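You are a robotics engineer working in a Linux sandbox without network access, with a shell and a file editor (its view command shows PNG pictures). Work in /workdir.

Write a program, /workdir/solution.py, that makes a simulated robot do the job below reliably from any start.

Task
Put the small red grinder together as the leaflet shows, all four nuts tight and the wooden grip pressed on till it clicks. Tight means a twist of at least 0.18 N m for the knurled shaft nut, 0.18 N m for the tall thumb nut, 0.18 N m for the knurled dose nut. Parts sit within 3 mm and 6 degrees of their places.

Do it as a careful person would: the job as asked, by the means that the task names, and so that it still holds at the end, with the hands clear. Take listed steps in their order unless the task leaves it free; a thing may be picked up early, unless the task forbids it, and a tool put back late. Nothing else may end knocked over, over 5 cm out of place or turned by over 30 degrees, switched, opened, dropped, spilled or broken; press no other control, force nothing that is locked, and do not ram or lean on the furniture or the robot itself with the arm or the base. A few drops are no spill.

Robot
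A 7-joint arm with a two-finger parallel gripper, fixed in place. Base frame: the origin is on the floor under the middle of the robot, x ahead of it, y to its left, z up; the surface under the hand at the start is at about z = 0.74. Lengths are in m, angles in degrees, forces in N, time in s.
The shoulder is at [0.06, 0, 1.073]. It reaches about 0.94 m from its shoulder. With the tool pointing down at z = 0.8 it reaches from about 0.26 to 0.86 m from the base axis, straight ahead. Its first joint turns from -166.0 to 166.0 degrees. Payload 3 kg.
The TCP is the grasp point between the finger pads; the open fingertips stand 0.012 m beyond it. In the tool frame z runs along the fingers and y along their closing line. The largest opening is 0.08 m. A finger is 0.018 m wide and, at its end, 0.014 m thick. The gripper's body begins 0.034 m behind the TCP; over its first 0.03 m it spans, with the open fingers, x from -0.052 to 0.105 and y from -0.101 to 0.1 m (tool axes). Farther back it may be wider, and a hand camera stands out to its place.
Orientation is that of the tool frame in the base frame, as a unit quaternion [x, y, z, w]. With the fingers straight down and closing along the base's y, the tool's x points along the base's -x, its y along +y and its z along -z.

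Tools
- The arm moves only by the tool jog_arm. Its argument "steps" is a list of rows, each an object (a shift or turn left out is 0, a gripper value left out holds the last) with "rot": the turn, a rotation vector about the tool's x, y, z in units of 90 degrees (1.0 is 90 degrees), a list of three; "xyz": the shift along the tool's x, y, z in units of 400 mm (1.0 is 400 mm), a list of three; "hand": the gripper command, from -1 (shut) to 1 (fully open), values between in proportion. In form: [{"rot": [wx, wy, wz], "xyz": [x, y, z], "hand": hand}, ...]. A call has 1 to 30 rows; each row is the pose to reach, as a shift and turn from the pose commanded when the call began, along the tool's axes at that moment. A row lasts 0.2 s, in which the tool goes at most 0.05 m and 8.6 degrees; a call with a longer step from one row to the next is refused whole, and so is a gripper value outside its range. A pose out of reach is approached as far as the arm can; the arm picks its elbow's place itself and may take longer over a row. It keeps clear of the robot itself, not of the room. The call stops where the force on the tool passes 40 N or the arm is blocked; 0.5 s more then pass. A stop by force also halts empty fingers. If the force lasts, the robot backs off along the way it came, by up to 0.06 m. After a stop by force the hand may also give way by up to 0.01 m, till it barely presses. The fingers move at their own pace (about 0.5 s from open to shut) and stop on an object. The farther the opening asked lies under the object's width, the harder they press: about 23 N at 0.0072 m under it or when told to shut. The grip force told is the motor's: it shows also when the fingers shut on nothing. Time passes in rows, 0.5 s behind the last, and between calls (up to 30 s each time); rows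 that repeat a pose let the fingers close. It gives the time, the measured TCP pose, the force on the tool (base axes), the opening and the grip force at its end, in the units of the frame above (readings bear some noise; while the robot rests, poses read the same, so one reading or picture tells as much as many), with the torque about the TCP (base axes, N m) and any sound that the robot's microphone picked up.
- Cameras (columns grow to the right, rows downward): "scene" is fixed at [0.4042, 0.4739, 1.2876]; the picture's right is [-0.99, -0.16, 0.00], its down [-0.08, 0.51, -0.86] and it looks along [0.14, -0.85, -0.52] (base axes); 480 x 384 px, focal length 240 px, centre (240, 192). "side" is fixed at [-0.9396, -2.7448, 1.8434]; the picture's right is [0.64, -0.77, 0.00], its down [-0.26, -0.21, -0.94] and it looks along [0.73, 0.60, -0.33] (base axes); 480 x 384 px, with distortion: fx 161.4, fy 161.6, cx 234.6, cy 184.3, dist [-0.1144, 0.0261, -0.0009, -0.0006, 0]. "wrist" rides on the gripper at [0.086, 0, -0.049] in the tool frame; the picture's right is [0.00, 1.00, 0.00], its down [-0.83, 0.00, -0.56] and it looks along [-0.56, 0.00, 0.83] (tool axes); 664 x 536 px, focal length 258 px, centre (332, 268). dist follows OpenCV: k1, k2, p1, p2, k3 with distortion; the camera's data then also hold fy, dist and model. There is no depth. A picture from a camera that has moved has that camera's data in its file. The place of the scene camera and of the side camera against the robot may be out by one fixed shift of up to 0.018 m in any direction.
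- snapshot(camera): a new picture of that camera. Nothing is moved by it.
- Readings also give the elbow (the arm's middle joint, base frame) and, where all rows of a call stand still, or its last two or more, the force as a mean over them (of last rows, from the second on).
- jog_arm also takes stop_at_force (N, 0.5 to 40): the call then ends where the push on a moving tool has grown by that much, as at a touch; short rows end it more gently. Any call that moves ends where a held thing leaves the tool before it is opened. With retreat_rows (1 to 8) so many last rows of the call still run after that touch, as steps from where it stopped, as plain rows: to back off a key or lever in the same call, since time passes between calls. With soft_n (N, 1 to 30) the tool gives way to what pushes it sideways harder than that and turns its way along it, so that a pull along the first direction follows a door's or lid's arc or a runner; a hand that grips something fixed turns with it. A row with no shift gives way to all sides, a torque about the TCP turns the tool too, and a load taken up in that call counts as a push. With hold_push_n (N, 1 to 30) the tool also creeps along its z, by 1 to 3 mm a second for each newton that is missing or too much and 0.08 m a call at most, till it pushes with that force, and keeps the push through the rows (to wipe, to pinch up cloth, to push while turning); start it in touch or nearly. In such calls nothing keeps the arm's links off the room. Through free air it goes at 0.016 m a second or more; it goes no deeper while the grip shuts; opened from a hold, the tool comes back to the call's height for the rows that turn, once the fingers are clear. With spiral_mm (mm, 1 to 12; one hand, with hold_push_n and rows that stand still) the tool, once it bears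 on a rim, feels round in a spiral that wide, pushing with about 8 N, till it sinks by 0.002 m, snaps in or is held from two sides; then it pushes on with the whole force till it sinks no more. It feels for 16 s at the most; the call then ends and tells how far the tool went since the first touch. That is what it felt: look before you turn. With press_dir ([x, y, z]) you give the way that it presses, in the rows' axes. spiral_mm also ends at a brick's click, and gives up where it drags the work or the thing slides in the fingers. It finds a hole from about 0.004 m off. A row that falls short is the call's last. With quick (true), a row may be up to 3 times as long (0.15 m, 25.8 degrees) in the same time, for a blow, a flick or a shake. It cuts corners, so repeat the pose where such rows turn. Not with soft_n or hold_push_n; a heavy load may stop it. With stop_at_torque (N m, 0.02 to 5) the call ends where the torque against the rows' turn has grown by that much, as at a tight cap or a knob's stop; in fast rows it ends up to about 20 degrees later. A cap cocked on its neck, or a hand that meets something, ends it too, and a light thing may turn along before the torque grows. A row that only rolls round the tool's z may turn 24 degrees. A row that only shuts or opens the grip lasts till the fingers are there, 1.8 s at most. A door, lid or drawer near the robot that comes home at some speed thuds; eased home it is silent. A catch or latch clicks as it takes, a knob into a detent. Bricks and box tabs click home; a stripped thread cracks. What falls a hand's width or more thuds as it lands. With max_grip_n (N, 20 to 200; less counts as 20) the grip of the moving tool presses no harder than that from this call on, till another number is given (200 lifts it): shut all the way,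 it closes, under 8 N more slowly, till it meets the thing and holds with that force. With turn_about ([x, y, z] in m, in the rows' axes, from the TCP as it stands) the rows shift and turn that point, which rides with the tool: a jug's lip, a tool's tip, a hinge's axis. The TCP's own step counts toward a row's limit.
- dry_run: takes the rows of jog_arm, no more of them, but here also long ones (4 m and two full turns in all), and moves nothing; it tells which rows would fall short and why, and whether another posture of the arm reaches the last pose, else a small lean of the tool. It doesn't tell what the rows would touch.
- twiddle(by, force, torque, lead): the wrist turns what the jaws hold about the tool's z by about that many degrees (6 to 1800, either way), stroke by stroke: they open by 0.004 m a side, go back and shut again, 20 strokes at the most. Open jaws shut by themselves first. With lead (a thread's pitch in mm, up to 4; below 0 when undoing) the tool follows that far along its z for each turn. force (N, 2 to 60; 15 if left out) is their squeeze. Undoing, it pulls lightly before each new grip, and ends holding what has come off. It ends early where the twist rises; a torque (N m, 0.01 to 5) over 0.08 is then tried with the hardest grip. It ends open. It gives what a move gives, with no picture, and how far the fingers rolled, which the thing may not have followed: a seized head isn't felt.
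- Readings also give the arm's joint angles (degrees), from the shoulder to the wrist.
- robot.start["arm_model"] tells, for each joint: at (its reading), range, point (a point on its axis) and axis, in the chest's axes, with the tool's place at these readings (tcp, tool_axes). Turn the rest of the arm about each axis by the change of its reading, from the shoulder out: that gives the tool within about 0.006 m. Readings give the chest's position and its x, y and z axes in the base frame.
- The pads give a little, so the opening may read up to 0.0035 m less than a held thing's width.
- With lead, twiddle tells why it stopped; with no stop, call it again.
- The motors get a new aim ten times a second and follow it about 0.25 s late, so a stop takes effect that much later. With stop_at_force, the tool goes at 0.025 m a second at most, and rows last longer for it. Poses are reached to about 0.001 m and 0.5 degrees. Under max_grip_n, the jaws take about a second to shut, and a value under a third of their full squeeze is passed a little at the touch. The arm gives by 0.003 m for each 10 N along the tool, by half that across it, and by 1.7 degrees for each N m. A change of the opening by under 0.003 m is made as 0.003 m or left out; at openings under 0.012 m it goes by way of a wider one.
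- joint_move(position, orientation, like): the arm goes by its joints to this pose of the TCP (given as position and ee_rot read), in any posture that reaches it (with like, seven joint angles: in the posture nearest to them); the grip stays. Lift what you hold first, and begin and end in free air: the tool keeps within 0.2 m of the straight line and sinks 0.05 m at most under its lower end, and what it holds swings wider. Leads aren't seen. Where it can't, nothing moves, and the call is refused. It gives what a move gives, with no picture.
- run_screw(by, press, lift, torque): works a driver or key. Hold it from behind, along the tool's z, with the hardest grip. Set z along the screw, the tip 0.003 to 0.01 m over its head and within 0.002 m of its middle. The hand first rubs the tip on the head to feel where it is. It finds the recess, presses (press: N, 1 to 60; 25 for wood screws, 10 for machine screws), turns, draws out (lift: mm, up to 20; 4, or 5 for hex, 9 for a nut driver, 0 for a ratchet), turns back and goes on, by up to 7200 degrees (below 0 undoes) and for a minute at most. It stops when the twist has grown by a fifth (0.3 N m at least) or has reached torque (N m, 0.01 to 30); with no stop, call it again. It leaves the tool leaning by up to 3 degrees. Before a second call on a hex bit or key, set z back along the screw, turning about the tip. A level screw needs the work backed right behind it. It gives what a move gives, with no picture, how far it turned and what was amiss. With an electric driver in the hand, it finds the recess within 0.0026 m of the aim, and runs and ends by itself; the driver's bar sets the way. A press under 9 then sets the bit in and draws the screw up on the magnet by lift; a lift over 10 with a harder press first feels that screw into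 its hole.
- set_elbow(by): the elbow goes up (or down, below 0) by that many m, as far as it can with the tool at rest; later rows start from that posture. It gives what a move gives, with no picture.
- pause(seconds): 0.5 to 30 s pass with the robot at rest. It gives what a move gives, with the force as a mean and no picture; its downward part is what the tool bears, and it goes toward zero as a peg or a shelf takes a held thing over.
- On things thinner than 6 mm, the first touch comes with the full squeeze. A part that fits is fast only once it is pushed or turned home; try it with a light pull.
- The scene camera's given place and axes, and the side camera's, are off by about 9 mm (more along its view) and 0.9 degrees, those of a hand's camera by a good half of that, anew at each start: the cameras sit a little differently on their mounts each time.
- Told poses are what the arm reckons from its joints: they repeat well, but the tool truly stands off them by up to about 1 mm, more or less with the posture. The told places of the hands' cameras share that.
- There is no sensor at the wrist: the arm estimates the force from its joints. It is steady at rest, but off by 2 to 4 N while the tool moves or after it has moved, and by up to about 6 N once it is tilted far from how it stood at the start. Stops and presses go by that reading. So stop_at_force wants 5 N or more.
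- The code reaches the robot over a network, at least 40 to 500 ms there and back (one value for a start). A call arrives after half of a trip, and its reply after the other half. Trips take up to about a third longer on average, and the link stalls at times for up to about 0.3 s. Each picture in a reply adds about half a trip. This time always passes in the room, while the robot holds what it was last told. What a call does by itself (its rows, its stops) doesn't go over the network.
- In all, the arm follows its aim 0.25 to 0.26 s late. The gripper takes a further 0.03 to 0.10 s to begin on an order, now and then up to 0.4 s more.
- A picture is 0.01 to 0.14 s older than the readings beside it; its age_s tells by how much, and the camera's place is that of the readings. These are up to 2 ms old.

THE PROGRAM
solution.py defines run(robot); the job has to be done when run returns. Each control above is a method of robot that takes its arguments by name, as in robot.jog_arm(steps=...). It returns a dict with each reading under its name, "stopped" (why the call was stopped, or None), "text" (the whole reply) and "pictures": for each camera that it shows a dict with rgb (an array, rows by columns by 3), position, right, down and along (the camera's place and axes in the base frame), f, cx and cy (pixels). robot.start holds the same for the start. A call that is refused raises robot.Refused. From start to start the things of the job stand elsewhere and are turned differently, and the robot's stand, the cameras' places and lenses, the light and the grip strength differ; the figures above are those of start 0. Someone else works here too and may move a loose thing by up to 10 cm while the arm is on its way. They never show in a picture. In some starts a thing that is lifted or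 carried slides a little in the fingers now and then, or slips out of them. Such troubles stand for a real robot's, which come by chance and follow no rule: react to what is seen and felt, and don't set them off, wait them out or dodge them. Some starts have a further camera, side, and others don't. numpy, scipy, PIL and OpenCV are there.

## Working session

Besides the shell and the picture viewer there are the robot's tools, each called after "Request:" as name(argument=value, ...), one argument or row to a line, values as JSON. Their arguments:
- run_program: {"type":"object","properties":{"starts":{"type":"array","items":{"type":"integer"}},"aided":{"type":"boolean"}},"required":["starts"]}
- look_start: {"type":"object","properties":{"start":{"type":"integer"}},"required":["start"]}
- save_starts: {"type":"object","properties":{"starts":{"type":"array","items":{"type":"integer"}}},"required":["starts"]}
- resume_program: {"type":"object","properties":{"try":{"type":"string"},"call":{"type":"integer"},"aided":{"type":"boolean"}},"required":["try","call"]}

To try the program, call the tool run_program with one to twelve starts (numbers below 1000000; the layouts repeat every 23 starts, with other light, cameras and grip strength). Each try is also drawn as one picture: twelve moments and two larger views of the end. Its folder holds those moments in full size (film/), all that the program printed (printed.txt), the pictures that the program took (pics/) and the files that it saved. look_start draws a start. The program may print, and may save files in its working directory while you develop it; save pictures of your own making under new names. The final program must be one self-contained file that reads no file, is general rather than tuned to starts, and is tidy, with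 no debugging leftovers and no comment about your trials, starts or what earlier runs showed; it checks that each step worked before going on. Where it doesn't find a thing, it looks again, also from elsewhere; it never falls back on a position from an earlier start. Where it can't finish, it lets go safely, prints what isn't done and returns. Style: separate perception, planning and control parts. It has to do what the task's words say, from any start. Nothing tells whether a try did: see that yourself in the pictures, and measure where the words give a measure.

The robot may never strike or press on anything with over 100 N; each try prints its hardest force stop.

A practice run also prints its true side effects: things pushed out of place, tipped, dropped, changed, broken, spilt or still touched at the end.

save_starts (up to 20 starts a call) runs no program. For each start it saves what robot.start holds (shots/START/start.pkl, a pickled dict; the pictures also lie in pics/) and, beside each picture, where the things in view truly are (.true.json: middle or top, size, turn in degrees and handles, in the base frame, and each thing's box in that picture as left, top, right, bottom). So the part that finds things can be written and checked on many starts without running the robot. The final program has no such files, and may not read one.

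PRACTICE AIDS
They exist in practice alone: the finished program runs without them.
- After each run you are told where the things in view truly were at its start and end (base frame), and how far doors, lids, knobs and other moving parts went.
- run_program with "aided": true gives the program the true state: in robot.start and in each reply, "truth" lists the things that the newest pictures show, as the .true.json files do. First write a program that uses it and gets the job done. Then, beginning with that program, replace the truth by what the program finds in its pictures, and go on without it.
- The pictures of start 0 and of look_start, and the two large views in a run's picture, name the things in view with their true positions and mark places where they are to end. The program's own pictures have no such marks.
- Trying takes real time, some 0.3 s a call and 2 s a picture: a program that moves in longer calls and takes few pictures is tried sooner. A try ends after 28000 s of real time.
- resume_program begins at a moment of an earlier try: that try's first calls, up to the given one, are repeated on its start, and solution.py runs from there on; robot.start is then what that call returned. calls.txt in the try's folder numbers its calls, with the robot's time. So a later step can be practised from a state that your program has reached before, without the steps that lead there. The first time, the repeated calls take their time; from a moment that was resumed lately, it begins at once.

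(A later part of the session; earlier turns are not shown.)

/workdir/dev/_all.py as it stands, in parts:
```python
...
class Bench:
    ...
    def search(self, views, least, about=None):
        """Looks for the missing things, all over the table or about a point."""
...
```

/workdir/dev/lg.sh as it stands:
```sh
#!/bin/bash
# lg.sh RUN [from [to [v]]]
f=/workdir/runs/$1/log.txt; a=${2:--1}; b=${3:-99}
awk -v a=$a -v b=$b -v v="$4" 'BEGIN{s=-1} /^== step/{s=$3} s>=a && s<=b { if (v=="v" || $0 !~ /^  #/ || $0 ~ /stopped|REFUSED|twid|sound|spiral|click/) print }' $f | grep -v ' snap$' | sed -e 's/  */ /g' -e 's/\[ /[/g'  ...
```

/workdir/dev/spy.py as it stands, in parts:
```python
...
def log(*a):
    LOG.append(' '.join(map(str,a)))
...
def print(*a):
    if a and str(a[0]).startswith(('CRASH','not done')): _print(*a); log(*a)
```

```bash
cd /workdir && W=170 dev/lg.sh 014_start2 18 18 v | tail -n +99 | head -12; for k in 0 1 2 3 4 5 6 7; do grep -E '^ (inspect|grip) (burr carrier)' runs/014_start$k/log.txt | head -2 | cut -c1-150| sed 's/  */ /g' ; done; python3 - <<'E'
import re,glob,numpy as np
for tag in ('grip','track','confirm'):
    o=[]
    for f in sorted(glob.glob('runs/014_*/log.txt')):
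        for l in open(f):
            m=re.search(r'TRUTH off\[([^\]]*)\]',l)
            if l.startswith(' '+tag) and m: o.append(list(map(float,m.group(1).split())))
    o=np.array(o); print(tag,len(o),o.mean(0).round(2),o.std(0).round(2),np.percentile(np.hypot(o[:,0],o[:,1]),[50,90,98]).round(1))
E
grep -h SLID runs/014_*/log.txt | sed 's/  */ /g'
```

```text
 #904 [7, 12] t2346 [57.3 443.9 42.6] l5 F[-1.2 -1.4 -1.3] o2.3 g36 q[16 33 -5 122 16 24 -63]
 #905 [27] t2353 [265.7 -50. 302.1] l5 F[-0.9 -1. 0.1] o2.3 g36 q[52 -49 25 163 20 60 16]
 #906 set_[0.02] t2354 [265.2 -49.9 302.4] l5 F[-1.6 -1.6 -0.5] o2.3 g36 q[63 -46 14 164 10 58 24]
 #907 [30, 8] t2361 [265.5 -49.8 153.8] l5 F[-0.7 -1.1 -0.6] o2.3 g36 q[58 -23 26 174 17 24 22]
 #908 [20, 8] t2367 [266.2 -49. 54.3] l5 F[-1.4 -1.1 1.3] o2.3 g36 q[-28 -19 126 164 79 12 -23]
 posture [152 19 -54 164 79 12 -23] planned [83 16 -9 164 0 -3 30] crowding [0. 0.]
 track s0.74 SLID d[-0.2 -0.2 0.5] r[-0.5 -0. 0.2] TRUTH off[0.6 -1.3 1.5] tilt1 yaw0
 body d[0.1 1.1 -0.7] r[0. 0. -0.]
 #911 [1] t2370 [267.1 -48.6 47.2] l5 F[-1.3 -1.1 0.9] o2.3 g36 q[-30 -21 129 162 85 12 -29]
 #912 [6, 6.0] t2371 [266.4 -48.6 37.6] l5 F[-1.8 -2. 5.9] o2.3 g36 q[-40 -22 138 161 88 10 -32]
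 #913 [25, 6.0] t2377 [216.9 -48.6 34.2] l4 F[-2.2 -0.5 1.1] o2.3 g36 q[-48 -25 138 155 78 13 -28]
 #914 [2, 6.0] t2378 [216.7 -48.6 31.7] l4 F[-1.6 -0.5 1.3] o2.3 g36 q[-48 -26 139 155 79 13 -29]
 grip burr carrier s0.44 n184 o22.8 d[-0.2 0.1 -0.2] r[-0. -0.1 -0. ] TRUTH off[ 0.4 -1.4 0.2] tilt0 yaw-76
 inspect burr carrier s0.46 d[-0.7 -0.2 0.4] r[ 0.1 -0. 4. ] TRUTH off[ 0. 1.6 -0.9] tilt0 yaw-272
 grip burr carrier s0.61 n314 o50.0 d[-0.1 0.5 0. ] r[0.1 0.1 0.1] TRUTH off[ 1.6 -0.6 -0.4] tilt0 yaw6
 grip burr carrier s0.45 n206 o22.6 d[-0.1 0.5 -0.1] r[-0. 0. 0.] TRUTH off[-0.6 -0.9 -0.1] tilt0 yaw-103
 grip burr carrier s0.57 n244 o22.4 d[-0.3 0. -0.2] r[-0.1 0.2 0. ] TRUTH off[ 2.3 -1.6 -0.1] tilt0 yaw-20
 inspect burr carrier s0.45 d[0. 0.3 0.3] r[-0.1 0. 0.4] TRUTH off[-1.6 0.2 -0.8] tilt0 yaw150
 grip burr carrier s0.59 n250 o23.0 d[-0.1 -0.1 0. ] r[-0. 0.1 0.1] TRUTH off[ 1.3 0.3 -0. ] tilt0 yaw9
 inspect burr carrier s0.50 d[-0.3 0. 0.5] r[ 0.2 -0. 1. ] TRUTH off[ 0.2 -2.2 -1. ] tilt0 yaw-90
 grip burr carrier s0.39 n182 o22.5 d[-0.1 -0.4 -0.1] r[-0. 0.2 0. ] TRUTH off[ 0.6 -2.7 -0.2] tilt0 yaw-88
 inspect burr carrier s0.45 d[0.3 0.2 0.4] r[-0.1 -0.3 -2. ] TRUTH off[ 1.7 -0.9 -0.9] tilt0 yaw28
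 grip burr carrier s0.49 n232 o22.8 d[-0.1 0.1 0.1] r[-0. 0.1 -0. ] TRUTH off[1.2 0.9 0.1] tilt0 yaw35
 inspect burr carrier s0.48 d[-0.4 -0.2 0.3] r[ 0.1 -0.1 -1.1] TRUTH off[ 1.2 0.4 -0.8] tilt0 yaw29
 grip burr carrier s0.48 n192 o22.4 d[-0.2 -0.2 -0.1] r[-0. 0. 0.] TRUTH off[-0.4 0.7 -0.3] tilt0 yaw-227
 inspect burr carrier s0.52 d[0.1 0.2 0.5] r[ 0.4 0. -0.6] TRUTH off[-1.1 0.4 -1. ] tilt0 yaw-211
 grip burr carrier s0.52 n201 o23.0 d[-0.1 0.2 0. ] r[-0. 0.1 0. ] TRUTH off[-0.2 2. -0.1] tilt0 yaw-251
 inspect burr carrier s0.49 d[0.4 0.2 0.6] r[-0.1 -0.3 0.9] TRUTH off[ 0.8 0.4 -1.1] tilt0 yaw-329
grip 148 [ 0.26 -0.13 -0.36] [0.61 0.68 0.43] [0.6 1.4 2.8]
track 157 [ 0.26 -0.   -0.31] [0.89 0.74 0.68] [0.7 1.4 4.2]
confirm 183 [ 0.13 -0.19 -0.42] [0.9  0.93 0.68] [0.6 2.3 3.6]
 track s0.63 SLID d[ 0.5 -0. 0.3] r[-0.1 0.2 -0. ] TRUTH off[-0.8 -0.6 -0.1] tilt0 yaw-358
 track s0.62 SLID d[-4.3 -0.1 4.2] r[ 0. -0. 0.] TRUTH off[3.8 3.7 3.8] tilt1 yaw29
 track s0.67 SLID d[-0.3 0.4 1.7] r[ 0. -1.2 -0. ] TRUTH off[-0.5 -0.8 -0.5] tilt2 yaw18
 track s0.69 SLID d[-0.2 0.4 0.4] r[-0.2 -0. 0. ] TRUTH off[ 0.8 0.6 -0.3] tilt0 yaw77
 track s0.71 SLID d[-0.3 0. 1. ] r[ 0.8 0. -0. ] TRUTH off[-0.1 0.2 -1.4] tilt1 yaw180
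 track s0.67 SLID d[-3.6 0.1 1. ] r[-0.4 -0.1 0. ] TRUTH off[ 4.9 -0.2 1. ] tilt1 yaw0
 track s0.74 SLID d[-0.2 -0.2 0.5] r[-0.5 -0. 0.2] TRUTH off[ 0.6 -1.3 1.5] tilt1 yaw0
 track s0.68 SLID d[-0.5 -0.3 0.6] r[ 0.2 -0.1 -0. ] TRUTH off[ 0.1 1. -0.4] tilt1 yaw239
 track s0.67 SLID d[-0.7 0.2 1.2] r[-0.3 0.1 0. ] TRUTH off[-0.7 -0.4 -0.3] tilt1 yaw181
 track s0.60 SLID d[-3.1 0.1 0.3] r[-0. -3.4 0.9] TRUTH off[ 0.4 -0.5 -0.1] tilt4 yaw175
 track s0.62 SLID d[-1.9 -0.2 -0.2] r[ 0.3 -2.5 -0.6] TRUTH off[ 0.7 -0.9 -0.4] tilt3 yaw176
 track s0.59 SLID d[-2.3 0.1 -0.1] r[-0.2 -2.6 -0.3] TRUTH off[ 0.6 -0.1 -0.2] tilt3 yaw220
 track s0.81 SLID d[-0.2 -0. 0.2] r[ 0.1 0.1 -1.7] TRUTH off[ 0.6 -0.6 -0.2] tilt0 yaw182
 track s0.86 SLID d[-0.8 -0.2 0.1] r[ 0.2 -1.1 0.2] TRUTH off[ 0. 0.2 -0.3] tilt1 yaw180
 track s0.61 SLID d[-2.7 0.2 -0.3] r[-0.3 -3.2 0.1] TRUTH off[-0. 0.3 -0.3] tilt4 yaw-185
 track s0.62 SLID d[-2.9 0.1 -0.2] r[-0.1 -3.6 -0.1] TRUTH off[ 0.2 0.3 -0.1] tilt4 yaw-140
 track s0.60 SLID d[-1.1 -0.1 -0.5] r[ 0.1 -1.8 0.8] TRUTH off[ 0.2 1.1 -0.6] tilt2 yaw-185
 track s0.56 SLID d[-2.8 -0.3 -0.8] r[ 0.4 -4.6 -0.4] TRUTH off[ 0.5 0.8 -0.6] tilt5 yaw-185
```

```bash
cd /workdir && wc -l src/*.py && ls dev runs 2>/dev/null | head -80
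```

```text
   247 src/a_geometry.py
   247 src/b_kit.py
   213 src/c_view.py
   230 src/d_find.py
   158 src/d_know.py
    82 src/e_chain.py
   487 src/f_plan.py
   123 src/g_arm.py
   241 src/h_hand.py
   159 src/i_job.py
  2187 total
dev:
_all.py
arm0.py
ba.py
base.py
body0.pkl
build.py
dims.py
e1.py
e2.py
e3.py
e4.py
ed.py
fit_body.py
fit_fing.py
fit_fix.py
fit_parts.py
found0.pkl
found1.pkl
found10.pkl
found11.pkl
found2.pkl
found3.pkl
found4.pkl
found5.pkl
found6.pkl
found7.pkl
found8.pkl
found9.pkl
lg.sh
lib.py
refit.py
sheet.py
spy.py
t.py
t_body.py
t_chain.py
t_comp.py
t_false.py
t_find.py
t_map.py
t_ortho.py
t_plan.py
t_sheet.py
tri.py
truth.py

runs:
002_start1
003_start0
004_start0
005_start0
006_start0
007_start0
007_start1
007_start10
007_start11
007_start2
007_start3
007_start4
007_start5
007_start6
007_start7
007_start8
007_start9
008_start11
009_start11
010_start11
011_start11
012_start11
013_start11
014_start0
014_start1
014_start2
014_start3
014_start4
014_start5
014_start6
014_start7
```

```bash
cd /workdir && cat src/a_geometry.py src/b_kit.py
```

```text
"""Assembles the small red grinder as its leaflet shows.

The file has four parts: geometry (frames, solids and the drawings of the kit), perception
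(finding and measuring things with the wrist camera), planning (reach and clearance) and control
(moving the arm and fitting the parts).
"""
import copy
import functools
import itertools
from typing import NamedTuple

import cv2
import numpy as np
from scipy.spatial.transform import Rotation

MM = 0.001
DEG = np.pi / 180
X, Y, Z = np.eye(3)


# ======================================================================================
# Geometry
# ======================================================================================

def frame(position=(0, 0, 0), rotation=None):
    pose = np.eye(4)
    pose[:3, 3] = position
    if rotation is not None:
        pose[:3, :3] = rotation
    return pose


def turn(vector):
    return cv2.Rodrigues(np.asarray(vector, float))[0]


def turn_vector(rotation):
    return Rotation.from_matrix(rotation[:3, :3]).as_rotvec()


def inverse(pose):
    return frame(-pose[:3, :3].T @ pose[:3, 3], pose[:3, :3].T)


def apply(pose, points):
    return np.asarray(points) @ pose[:3, :3].T + pose[:3, 3]


def shifted(pose, shift):
    return frame(pose[:3, 3] + shift, pose[:3, :3])


def nudged(pose, step):
    """The pose shifted by step[:3] and turned about its own origin by step[3:], in the parent's axes."""
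    return frame(pose[:3, 3] + step[:3], turn(step[3:6]) @ pose[:3, :3])


def between(start, goal, shares):
    """Poses on the straight way from start (0) to goal (1)."""
    move = np.r_[goal[:3, 3] - start[:3, 3], turn_vector(goal @ inverse(start))]
    return np.array([nudged(start, share * move) for share in shares])


def apart(first, second):
    """The distance and the angle between two poses."""
    return np.linalg.norm(first[:3, 3] - second[:3, 3]), np.linalg.norm(turn_vector(inverse(first) @ second))


def unit(vectors):
    vectors = np.asarray(vectors, float)
    return vectors / (np.linalg.norm(vectors, axis=-1, keepdims=True) + 1e-12)


def wrap(angle):
    return (angle + np.pi) % (2 * np.pi) - np.pi


def heading(vector):
    return float(np.arctan2(vector[1], vector[0]))


def level(angle):
    return np.array([np.cos(angle), np.sin(angle), 0.0])


def line_points(start, end, step):
    count = int(np.clip(np.linalg.norm(end - start) / step, 1, 40))
    share = (np.arange(count)[:, None] + 0.5) / count
    return start + share * (end - start), np.tile(unit(end - start), (count, 1))


class Round:
    """A cylinder, cone or tube along z, given in mm; radius and bore may be (bottom, top) pairs."""

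    def __init__(self, z0, z1, radius, bore=0.0, at=(0, 0), gap=0.0, rims="bt"):
        self.z = np.array([z0, z1]) * MM
        self.radius = np.ones(2) * radius * MM
        self.bore = np.ones(2) * bore * MM
        self.at = np.array([at[0], at[1], 0.0]) * MM
        self.gap = gap * DEG
        self.rims = rims

    def circle(self, radius, z, step):
        count = int(np.clip(2 * np.pi * radius / step, 10, 90))
        angle = self.gap + (np.arange(count) + 0.5) * 2 * (np.pi - self.gap) / count
        cos, sin = np.cos(angle), np.sin(angle)
        return self.at + np.c_[radius * cos, radius * sin, 0 * cos + z], np.c_[-sin, cos, 0 * cos]

    def outline(self, eye, step):
        """Points and directions of the edges that may show from the eye."""
        found = [self.circle(radii[end], self.z[end], step) for end in (0, 1) if "bt"[end] in self.rims
                 for radii in (self.radius, self.bore) if radii[end] > 0]
        eye = eye - self.at
        slope = (self.radius[1] - self.radius[0]) / (self.z[1] - self.z[0])
        cosine = (self.radius[0] + slope * (eye[2] - self.z[0])) / (np.hypot(eye[0], eye[1]) + 1e-9)
        if abs(cosine) < 0.95 and self.z[1] - self.z[0] > 2.5 * MM:
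            for side in (-1, 1):
                angle = heading(eye) + side * np.arccos(cosine)
                if abs(wrap(angle)) >= self.gap:
                    ends = self.at + self.radius[:, None] * level(angle) + self.z[:, None] * Z
                    found.append(line_points(ends[0], ends[1], step))
        return found

    def distance(self, points):
        """About how far the points are outside the solid (below 0 inside)."""
        local = points - self.at
        rho = np.hypot(local[..., 0], local[..., 1])
        share = np.clip((local[..., 2] - self.z[0]) / (self.z[1] - self.z[0]), 0, 1)
        across = rho - (self.radius[0] + share * (self.radius[1] - self.radius[0]))
        if self.bore.any():
            across = np.maximum(across, self.bore[0] + share * (self.bore[1] - self.bore[0]) - rho)
        if self.gap:
            across = np.maximum(across, rho * (self.gap - np.abs(np.arctan2(local[..., 1], local[..., 0]))))
        along = np.maximum(self.z[0] - local[..., 2], local[..., 2] - self.z[1])
        return np.where((across > 0) & (along > 0), np.hypot(across, along), np.maximum(across, along))

    def skin(self, step):
        """Points all over the surface."""
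        corners = np.array([[self.bore[0], self.z[0]], [self.radius[0], self.z[0]],
                            [self.radius[1], self.z[1]], [self.bore[1], self.z[1]], [self.bore[0], self.z[0]]])
        rings = []
        for start, end in zip(corners, corners[1:]):
            for radius, z in np.linspace(start, end, int(np.linalg.norm(end - start) / step) + 2)[:-1]:
                angle = np.linspace(self.gap, 2 * np.pi - self.gap, int(2 * np.pi * radius / step) + 2)
                rings.append(np.c_[radius * np.cos(angle), radius * np.sin(angle), 0 * angle + z])
        return self.at + np.vstack(rings)

    def hull(self):
        angle = np.linspace(0, 2 * np.pi, 24, endpoint=False)
        return self.at + np.vstack([np.c_[radius * np.cos(angle), radius * np.sin(angle), 0 * angle + z]
                                    for radius, z in zip(self.radius, self.z)])

    def bounds(self):
        reach = self.radius.max()
        return self.at + [-reach, -reach, self.z[0]], self.at + [reach, reach, self.z[1]]

    def hides(self, points, eye):
        enter, leave = box_crossing(points, eye, *self.bounds())
        hidden = np.zeros(len(points), bool)
        near = np.flatnonzero(enter < leave)
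        if len(near):
            count = 40 if self.bore.any() else 12
            share = enter[near, None] + (leave - enter)[near, None] * np.linspace(0.02, 0.98, count)
            samples = points[near, None] + share[..., None] * (eye - points[near, None])
            hidden[near] = (self.distance(samples) < -0.15 * MM).any(axis=1)
        return hidden


class Block:
    """A box given in mm by its x, y and z spans, then turned by pitch degrees about y and yaw about z."""

    def __init__(self, xs, ys, zs, yaw=0.0, pitch=0.0, edges="xyz"):
        self.edges = edges
        self.low, self.high = np.sort(np.array([xs, ys, zs], float) * MM).T
        self.axes = turn(Z * yaw * DEG) @ turn(Y * pitch * DEG)

    def outline(self, eye, step):
        found = []
        for axis in range(3):
            if "xyz"[axis] not in self.edges or self.high[axis] - self.low[axis] < 2.5 * MM:
                continue
            for first, second in itertools.product((self.low, self.high), repeat=2):
                start = self.low.copy()
                start[axis - 1], start[axis - 2] = first[axis - 1], second[axis - 2]
                end = start.copy()
                end[axis] = self.high[axis]
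                found.append(line_points(self.axes @ start, self.axes @ end, step))
        return found

    def distance(self, points):
        local = points @ self.axes
        outside = np.maximum(self.low - local, local - self.high)
        return np.linalg.norm(np.maximum(outside, 0), axis=-1) + np.minimum(outside.max(axis=-1), 0)

    def skin(self, step):
        ticks = [np.linspace(low, high, int((high - low) / step) + 2) for low, high in zip(self.low, self.high)]
        faces = [np.meshgrid(*(tick[[0, -1]] if index == axis else tick for index, tick in enumerate(ticks)))
                 for axis in range(3)]
        return np.vstack([np.stack(face, axis=-1).reshape(-1, 3) for face in faces]) @ self.axes.T

    def hull(self):
        return np.array(list(itertools.product(*zip(self.low, self.high)))) @ self.axes.T

    def bounds(self):
        return self.hull().min(axis=0), self.hull().max(axis=0)

    def hides(self, points, eye):
        enter, leave = box_crossing(points @ self.axes, eye @ self.axes,
                                    self.low + 0.15 * MM, self.high - 0.15 * MM)
        return enter < leave


def box_crossing(points, eye, low, high):
    """Where the lines from the points (0) to the eye (1) enter and leave a box."""
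    way = eye - points + 1e-12
    first, second = (low - points) / way, (high - points) / way
    return np.maximum(np.minimum(first, second).max(axis=1), 0), np.minimum(np.maximum(first, second).min(axis=1), 1)


class Shape:
    """A thing made of solids."""

    def __init__(self, *solids):
        self.solids = solids
        lows, highs = zip(*(solid.bounds() for solid in solids))
        self.low, self.high = np.min(lows, axis=0), np.max(highs, axis=0)
        self.middle = (self.low + self.high) / 2
        self.span = float(np.linalg.norm(self.high - self.low)) / 2

    def hides(self, points, eye):
        hidden = np.zeros(len(points), bool)
        near = np.flatnonzero(np.less(*box_crossing(points, eye, self.low, self.high)))
        for solid in self.solids if len(near) else ():
            hidden[near] |= solid.hides(points[near], eye)
        return hidden

    def outline(self, eye, step):
        points, ways = map(np.vstack, zip(*(edge for solid in self.solids for edge in solid.outline(eye, step))))
        seen = ~self.hides(points, eye)
        return points[seen], ways[seen]

    @functools.lru_cache(maxsize=None)
    def skin(self, step):
        return np.vstack([solid.skin(step) for solid in self.solids])

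    def distance(self, points):
        return np.min([solid.distance(points) for solid in self.solids], axis=0)


# The grinder's frame has its origin on the table under the burr shaft, x toward the doser and y
# toward the lever. A part's frame has its origin in the middle of its foot, z up as it is fitted.

TABLE = 0.74
PITCH = 1.25 * MM
PAD_MIDDLE = 3.4 * MM
TOP_LOW, TOP_HIGH = np.array([-260, -605]) * MM, np.array([284, 605]) * MM

# Colours against the table's: the middle and the width of log green, log red/green and log blue/green.
TINTS = {
    "black": ((-1.5, 0.04, 0.02), (0.7, 0.15, 0.15)), "steel": ((0, 0, 0.01), (1.6, 0.11, 0.13)),
    "brass": ((-0.3, 0.24, -0.78), (1.2, 0.18, 0.32)), "blue": ((-0.6, -0.35, 0.4), (1.2, 0.3, 0.3)),
    "red": ((-0.8, 1.05, -0.03), (1.2, 0.55, 0.25)), "wood": ((-0.1, 0.25, -0.34), (0.9, 0.14, 0.17)),
    "amber": ((-0.28, 0.34, -0.46), (0.8, 0.16, 0.2)), "pale blue": ((-0.1, -0.14, 0.07), (0.7, 0.09, 0.11))}


def lugs(inner, outer):
    """The two brackets by which a fixture is screwed to the table."""
    return [solid for side in (1, -1) for solid in (
        Block((-11.5, 11.5), (side * inner, side * outer), (0, 2.6)),
        Round(2.6, 6, 4, at=(0, side * (outer - 10)), rims="b"))]


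def knob(foot, top, radius):
    return Round(foot, top - 3, radius, rims="b"), Round(top - 3, top, (radius, radius - 1.5), rims="t")


def finger_blocks(inner, outer):
    """The room that the fingers sweep between two openings."""
    return [Block((-width, width), (side * (inner / 2 / MM + near), side * (outer / 2 / MM + far)), span)
            for side in (1, -1) for width, near, far, span in
            ((9, 0, 14, (-6, 12)), (10.5, 7, 21, (-19, -4)), (11, 13, 27, (-34, -16)))]


HAND = Shape(Block((-22, 22), (-102, 102), (-34, -60)), Block((-31, 31), (-103, 103), (-55, -105)),
             Block((-52, -22), (-19, 19), (-34, -80)),
             Block((24, 52), (-24, 24), (-121, -95), pitch=-34.5), Block((31, 92), (-24, 24), (-66, -100)),
             Round(-170, -105, 46), Block((-30, 30), (-92, 0), (-105, -152)))


class Hold:
    """A stretch of a thing that the fingers can pinch, in mm.

    The pads' middle goes to one of the heights, the lowest by choice, and the fingers stay above the floor.
    It may stop short of the axis by one of the backs. Places lie off the axis, on a wall; turns is the
    number of ways round the axis that are tried.
    """

    def __init__(self, width, span, heights, floor=-99, backs=(0,), places=((0, 0),), turns=36, cost=0.0):
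        self.width = width * MM
        self.span = np.array(span) * MM
        self.heights = np.array(heights) * MM
        self.floor = floor * MM
        self.backs = np.array(backs) * MM
        self.places = np.array(places) * MM
        self.turns = turns
        self.cost = cost


def wall(radius):
    return (0, radius), (0, -radius)


class Kind:
    """A kind of thing on the table.

    It has a drawing, a colour, and looks the same so many times in a turn (folds; 0 if it is round).
    texture weighs a match by how busy its faces look. A thing that rolls may lie or stand on its head.
    """

    def __init__(self, name, tint, folds, *solids, holds=(), rolls=False, reversible=False, texture=((0, 1), (1, 1))):
        self.name = name
        self.tint = tint
        self.folds = folds
        self.shape = Shape(*solids)
        self.holds = holds
        self.rolls = rolls
        self.reversible = reversible
        self.texture = texture

    def resting(self, tilt):
        """The pose on a level top at height 0, tipped by so many degrees, its middle over the origin."""
        rotation = turn(Y * tilt * DEG)
        middle = rotation @ (self.shape.middle * Z)
        return frame((-middle[0], 0, -(self.shape.skin(2 * MM) @ rotation[2]).min()), rotation)

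    def settled(self, pose):
        """The pose in which it comes to rest on the table when it is let go at the given one."""
        spot = np.r_[apply(pose, self.shape.middle)[:2], TABLE]
        if pose[2, 2] > 0.9:
            return frame(spot, turn(Z * heading(pose[:3, 0]))) @ self.resting(0)
        return frame(spot, turn(Z * heading(pose[:3, 2]))) @ self.resting(90)


class Thing:
    """A thing on the table, as last seen."""

    def __init__(self, kind, pose, loose=False):
        self.kind = kind
        self.loose = loose
        self.move(pose)

    def move(self, pose):
        self.pose = pose
        corners = apply(pose, np.vstack([solid.hull() for solid in self.shape.solids]))
        self.low, self.high = corners.min(axis=0), corners.max(axis=0)

    @property
    def shape(self):
        return self.kind.shape

    @property
    def middle(self):
        return apply(self.pose, self.shape.middle)

    @property
    def lying(self):
        return abs(self.pose[2, 2]) < 0.7

    def versions(self):
        """A copy of the thing, and if its ends are alike, one taken the other way up."""
        flipped = self.pose @ frame(self.shape.high[2] * Z, turn(Y * np.pi))
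        return [Thing(self.kind, pose) for pose in [self.pose] + [flipped] * self.kind.reversible]

    def points(self):
        return apply(self.pose, self.shape.skin(self.shape.span / 2))


BODY = Kind(
    "grinder body", "red", 1,
    Block((-73, 198), (-73.7, 73.7), (0, 16)),
    Round(16, 133, 66, rims="b"), Round(133, 145, 66.8),
    Round(145, 160, 4.7, rims="b"), Round(160, 174, 3.9, rims="t"),
    *(Round(145, 189, 3.8, at=(0, side * 54)) for side in (1, -1)),
    Block((62.2, 70.2), (-14.3, 14.3), (100, 176.4)), Block((31.5, 62.2), (-10.7, 10.7), (145, 162.5)),
    Round(86, 100, 48, at=(112, 0), rims="b"), Round(100, 108, 48, bore=45.3, at=(112, 0), rims="t"),
    Round(100, 157, 4, at=(112, 0)),
    Block((103.4, 120.6), (40, 100), (85, 90)), Round(90, 102, 2.8, at=(112, 90)),
    *(Block((72, 184), (side * 51.2, side * 60.2), (16, 24), edges="x") for side in (1, -1)),
    *(Block((184, 196), (side * 52, side * 60.2), (16, 24), edges="") for side in (1, -1)),
    Block((72, 79), (-60, 60), (16, 24), edges=""),
    *lugs(74, 97))
EASEL = Kind("easel", "steel", 1,
             Block((-190, 0), (-209, 209), (0, 3)), Block((-3, 0), (-209, 209), (0, 305), pitch=-30),
             *(Block((-174, -171), (side * 122, side * 127), (-55, 163), pitch=17, edges="") for side in (1, -1)))
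NEXT_TABLE = Kind("things on the next table", "wood", 1, Block((-300, 300), (-790, -680), (0, 100)))
RACK = Kind("rack", "wood", 2, Block((-19.5, 19.5), (-105, 105), (0, 10.3)), *lugs(105, 127),
            *(Round(10.3, 20, 3, at=(0, 55 * place), rims="") for place in (-1.5, -0.5, 0.5, 1.5)))
STAND = Kind("ring stand", "wood", 2, Round(0, 16, 36, bore=22), *lugs(35, 56))
CARRIER = Kind("burr carrier", "steel", 3, Round(0, 8, 25.5), Round(8, 15, 12, bore=4.8),
               *(Block((25, 28.5), (-2, 2), (0, 8), yaw=30 + 120 * lug) for lug in range(3)),
               holds=[Hold(24, (8, 15), [17], floor=8), Hold(51, (0, 8), [9], floor=0, cost=0.5)],
               texture=((0.5, 0.75), (1.15, 0.5)))
RING = Kind("burr ring", "steel", 0, Round(0, 9, 25, bore=12.8),
            holds=[Hold(50, (0, 9), [9, 12.5], floor=0)], texture=((0.45, 0.65), (0.4, 1.4)))
SHAFT_NUT = Kind("shaft nut", "brass", 0, Round(0, 14, 15, bore=4.1), holds=[Hold(30, (0, 14), [10, 16], floor=0)])
SPRING = Kind("spring", "blue", 0, Round(1.2, 20.8, 6.5, bore=4.8), Block((5, 6), (-0.5, 0.5), (0, 22), edges=""),
              rolls=True, reversible=True, holds=[Hold(14, (0, 22), [12, 17, 22], backs=(0, 4, 6, 8))])
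HOUSING = Kind("burr housing", "brass", 1, Round(0, 34, 35.9), Round(34, 50, 27, bore=22.7),
               *(Block((-10, 10), (side * 34, side * 64), (21.5, 25.8)) for side in (1, -1)),
               *(Round(25.8, 25.85, 4.4, at=(0, side * 54), rims="t") for side in (1, -1)),
               holds=[Hold(54, (34, 50), [44, 50], floor=34)])
THUMB_NUT = Kind("thumb nut", "black", 0, Round(0, 24, 8), Round(24, 38, 13), rolls=True,
                 holds=[Hold(26, (24, 38), [31, 36], backs=(0, 3)), Hold(16, (0, 24), [5, 10], backs=(0, 4), cost=1.5)])
STAR = Kind("doser star", "steel", 6, Round(0, 20, 11, bore=4.4),
            *(Block((10, 37), (-1.5, 1.5), (0, 12), yaw=30 + 60 * vane) for vane in range(6)),
            holds=[Hold(22, (12, 20), [21.5], floor=12)])
PLATE = Kind("dose plate", "brass", 0, Round(0, 3, 29), Round(3, 14, 11, bore=4.4),
             holds=[Hold(22, (3, 14), [13, 17], floor=3)])
SWEEPER = Kind("sweeper", "steel", 2, Round(0, 12, 11, bore=4.4),
               *(Block((-2, 2), (side * 10, side * 34), (0, 7)) for side in (1, -1)),
               holds=[Hold(22, (0, 12), [10, 15], floor=0)])
DOSE_NUT = Kind("dose nut", "red", 0, Round(0, 18, 14, bore=4.1), holds=[Hold(28, (0, 18), [12, 19], floor=0)])
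GLASS = Kind("doser glass", "pale blue", 1, Round(0, 78, 43, bore=40, gap=28),
             *(Block((40, 43), (-1, 1), (0, 78), yaw=side * 28) for side in (1, -1)),
             holds=[Hold(4, (0, 78), [68, 73], places=wall(41))])
GRIP = Kind("wooden grip", "wood", 0, Round(0, 13, 9.1, rims="b"), Round(13, 27.5, (9.1, 12.2), rims=""),
            Round(27.5, 33.7, (12.2, 11), rims="t"), Round(33.7, 36, (11, 4), rims=""), rolls=True,
            holds=[Hold(24, (22, 33), [27, 31], backs=(0, 3)), Hold(18, (0, 14), [1, 5], backs=(0, 4), cost=1.5)])
SMALL_LID = Kind("small lid", "steel", 0, Round(0, 6, 39, rims=""), Round(6, 9, 44), *knob(9, 30, 8),
                 holds=[Hold(16, (9, 28), [20, 26, 30], floor=9)])
HOPPER = Kind("hopper", "amber", 0, Round(0, 10, 19, bore=14, rims=""), Round(10, 20, 22, bore=14, rims=""),
              Round(20, 61, (22, 55), bore=(18, 52.5), rims=""), Round(61, 98, 55, bore=52.5, rims="t"),
              holds=[Hold(3.3, (61, 98), [88, 93], places=wall(53.4))])
GUARD = Kind("finger guard", "black", 0, Round(0, 37, 20, rims=""), Round(37, 40, 30), *knob(40, 75, 7),
             holds=[Hold(14, (40, 73), [64, 71], floor=40)])
LARGE_LID = Kind("large lid", "black", 0, Round(0, 6, 51, rims=""), Round(6, 9, 56), *knob(9, 30, 8),
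                 holds=[Hold(16, (9, 28), [20, 26, 30], floor=9)])
TRAY = Kind("grounds tray", "black", 2, Block((-56, 56), (-48, 48), (0, 2), edges=""),
            *(Block((-55, 55), (side * 47.5, side * 50), (0, 16), edges="x") for side in (1, -1)),
            *(Block((side * 55.5, side * 58), (-47, 47), (0, 16), edges="y") for side in (1, -1)),
            holds=[Hold(2.5, (2, 16), [12.5], floor=3, turns=2, cost=0.02 * (40 - abs(along)),
                        places=((along, 48.7), (along, -48.7))) for along in (-40, -25, 0, 25, 40)])


# All that is to be found besides the body and the easels, the easiest first.
INVENTORY = (TRAY, LARGE_LID, HOPPER, GLASS, SMALL_LID, HOUSING, RACK, STAND, GUARD, PLATE, CARRIER, RING, STAR,
             SWEEPER, SHAFT_NUT, DOSE_NUT, THUMB_NUT, THUMB_NUT, GRIP, SPRING, SPRING)


class Step:
    """One part of the leaflet, in mm in the grinder's frame.

    The part meets its shaft or socket `entry` above its seat and, left to itself, stops `proud` of it.
    finish names what takes it the rest of the way. It may be let go one of the drops too high.
    """

    def __init__(self, kind, seat, entry, proud=0, finish=None, yaw=0, drops=(0, 4, 8), short=0, way=()):
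        self.kind = kind
        self.seat = frame(np.array(seat) * MM, turn(Z * yaw * DEG))
        self.entry = entry * MM
        self.offset = np.array([short, 0, proud]) * MM
        self.finish = finish
        self.drops = np.array(drops) * MM
        self.way = np.array(way) * MM

    def landing(self, body):
        return body @ shifted(self.seat, self.offset)

    def takes(self, pose, wanted):
        """Whether a pose is near enough to the wanted one. Till it is finished, a part may stand off more."""
        off = inverse(wanted) @ pose
        slack = 1 + bool(self.finish and abs(wanted[2, 3] - TABLE - self.seat[2, 3]) > MM)
        angle = np.linalg.norm(turn_vector(off) * [1, 1, bool(self.kind.folds)])
        return np.linalg.norm(apply(off, self.kind.shape.middle) - self.kind.shape.middle) < 2.8 * MM * slack and angle < 5 * DEG * slack


STEPS = (
    Step(CARRIER, (0, 0, 145), 29),
    Step(RING, (0, 0, 153), 21),
    Step(SHAFT_NUT, (0, 0, 162), 12, proud=7, finish="screw", drops=(0,)),
    *(Step(SPRING, (0, side * 54, 145), 44, drops=(0, 6, 12, 18)) for side in (1, -1)),
    Step(HOUSING, (0, 0, 147), 27),
    *(Step(THUMB_NUT, (0, side * 54, 173), 16, proud=7, finish="screw", drops=(0,)) for side in (1, -1)),
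    Step(STAR, (112, 0, 100), 57),
    Step(PLATE, (112, 0, 120), 37),
    Step(SWEEPER, (112, 0, 134), 23),
    Step(DOSE_NUT, (112, 0, 146), 11, proud=7, finish="screw", drops=(0,)),
    Step(GLASS, (112, 0, 100), 77, yaw=180),
    Step(GRIP, (112, 90, 90), 12, proud=4, finish="press", drops=(0,)),
    Step(SMALL_LID, (112, 0, 172), 6),
    Step(HOPPER, (0, 0, 184), 13),
    Step(GUARD, (0, 0, 198), 85, drops=(0, 4, 8, 14)),
    Step(LARGE_LID, (0, 0, 276), 6),
    Step(TRAY, (137, 0, 16), 8, finish="push", drops=(0,), short=39, way=((0, 0, 1.5), (50, 0, 1.5))))
```

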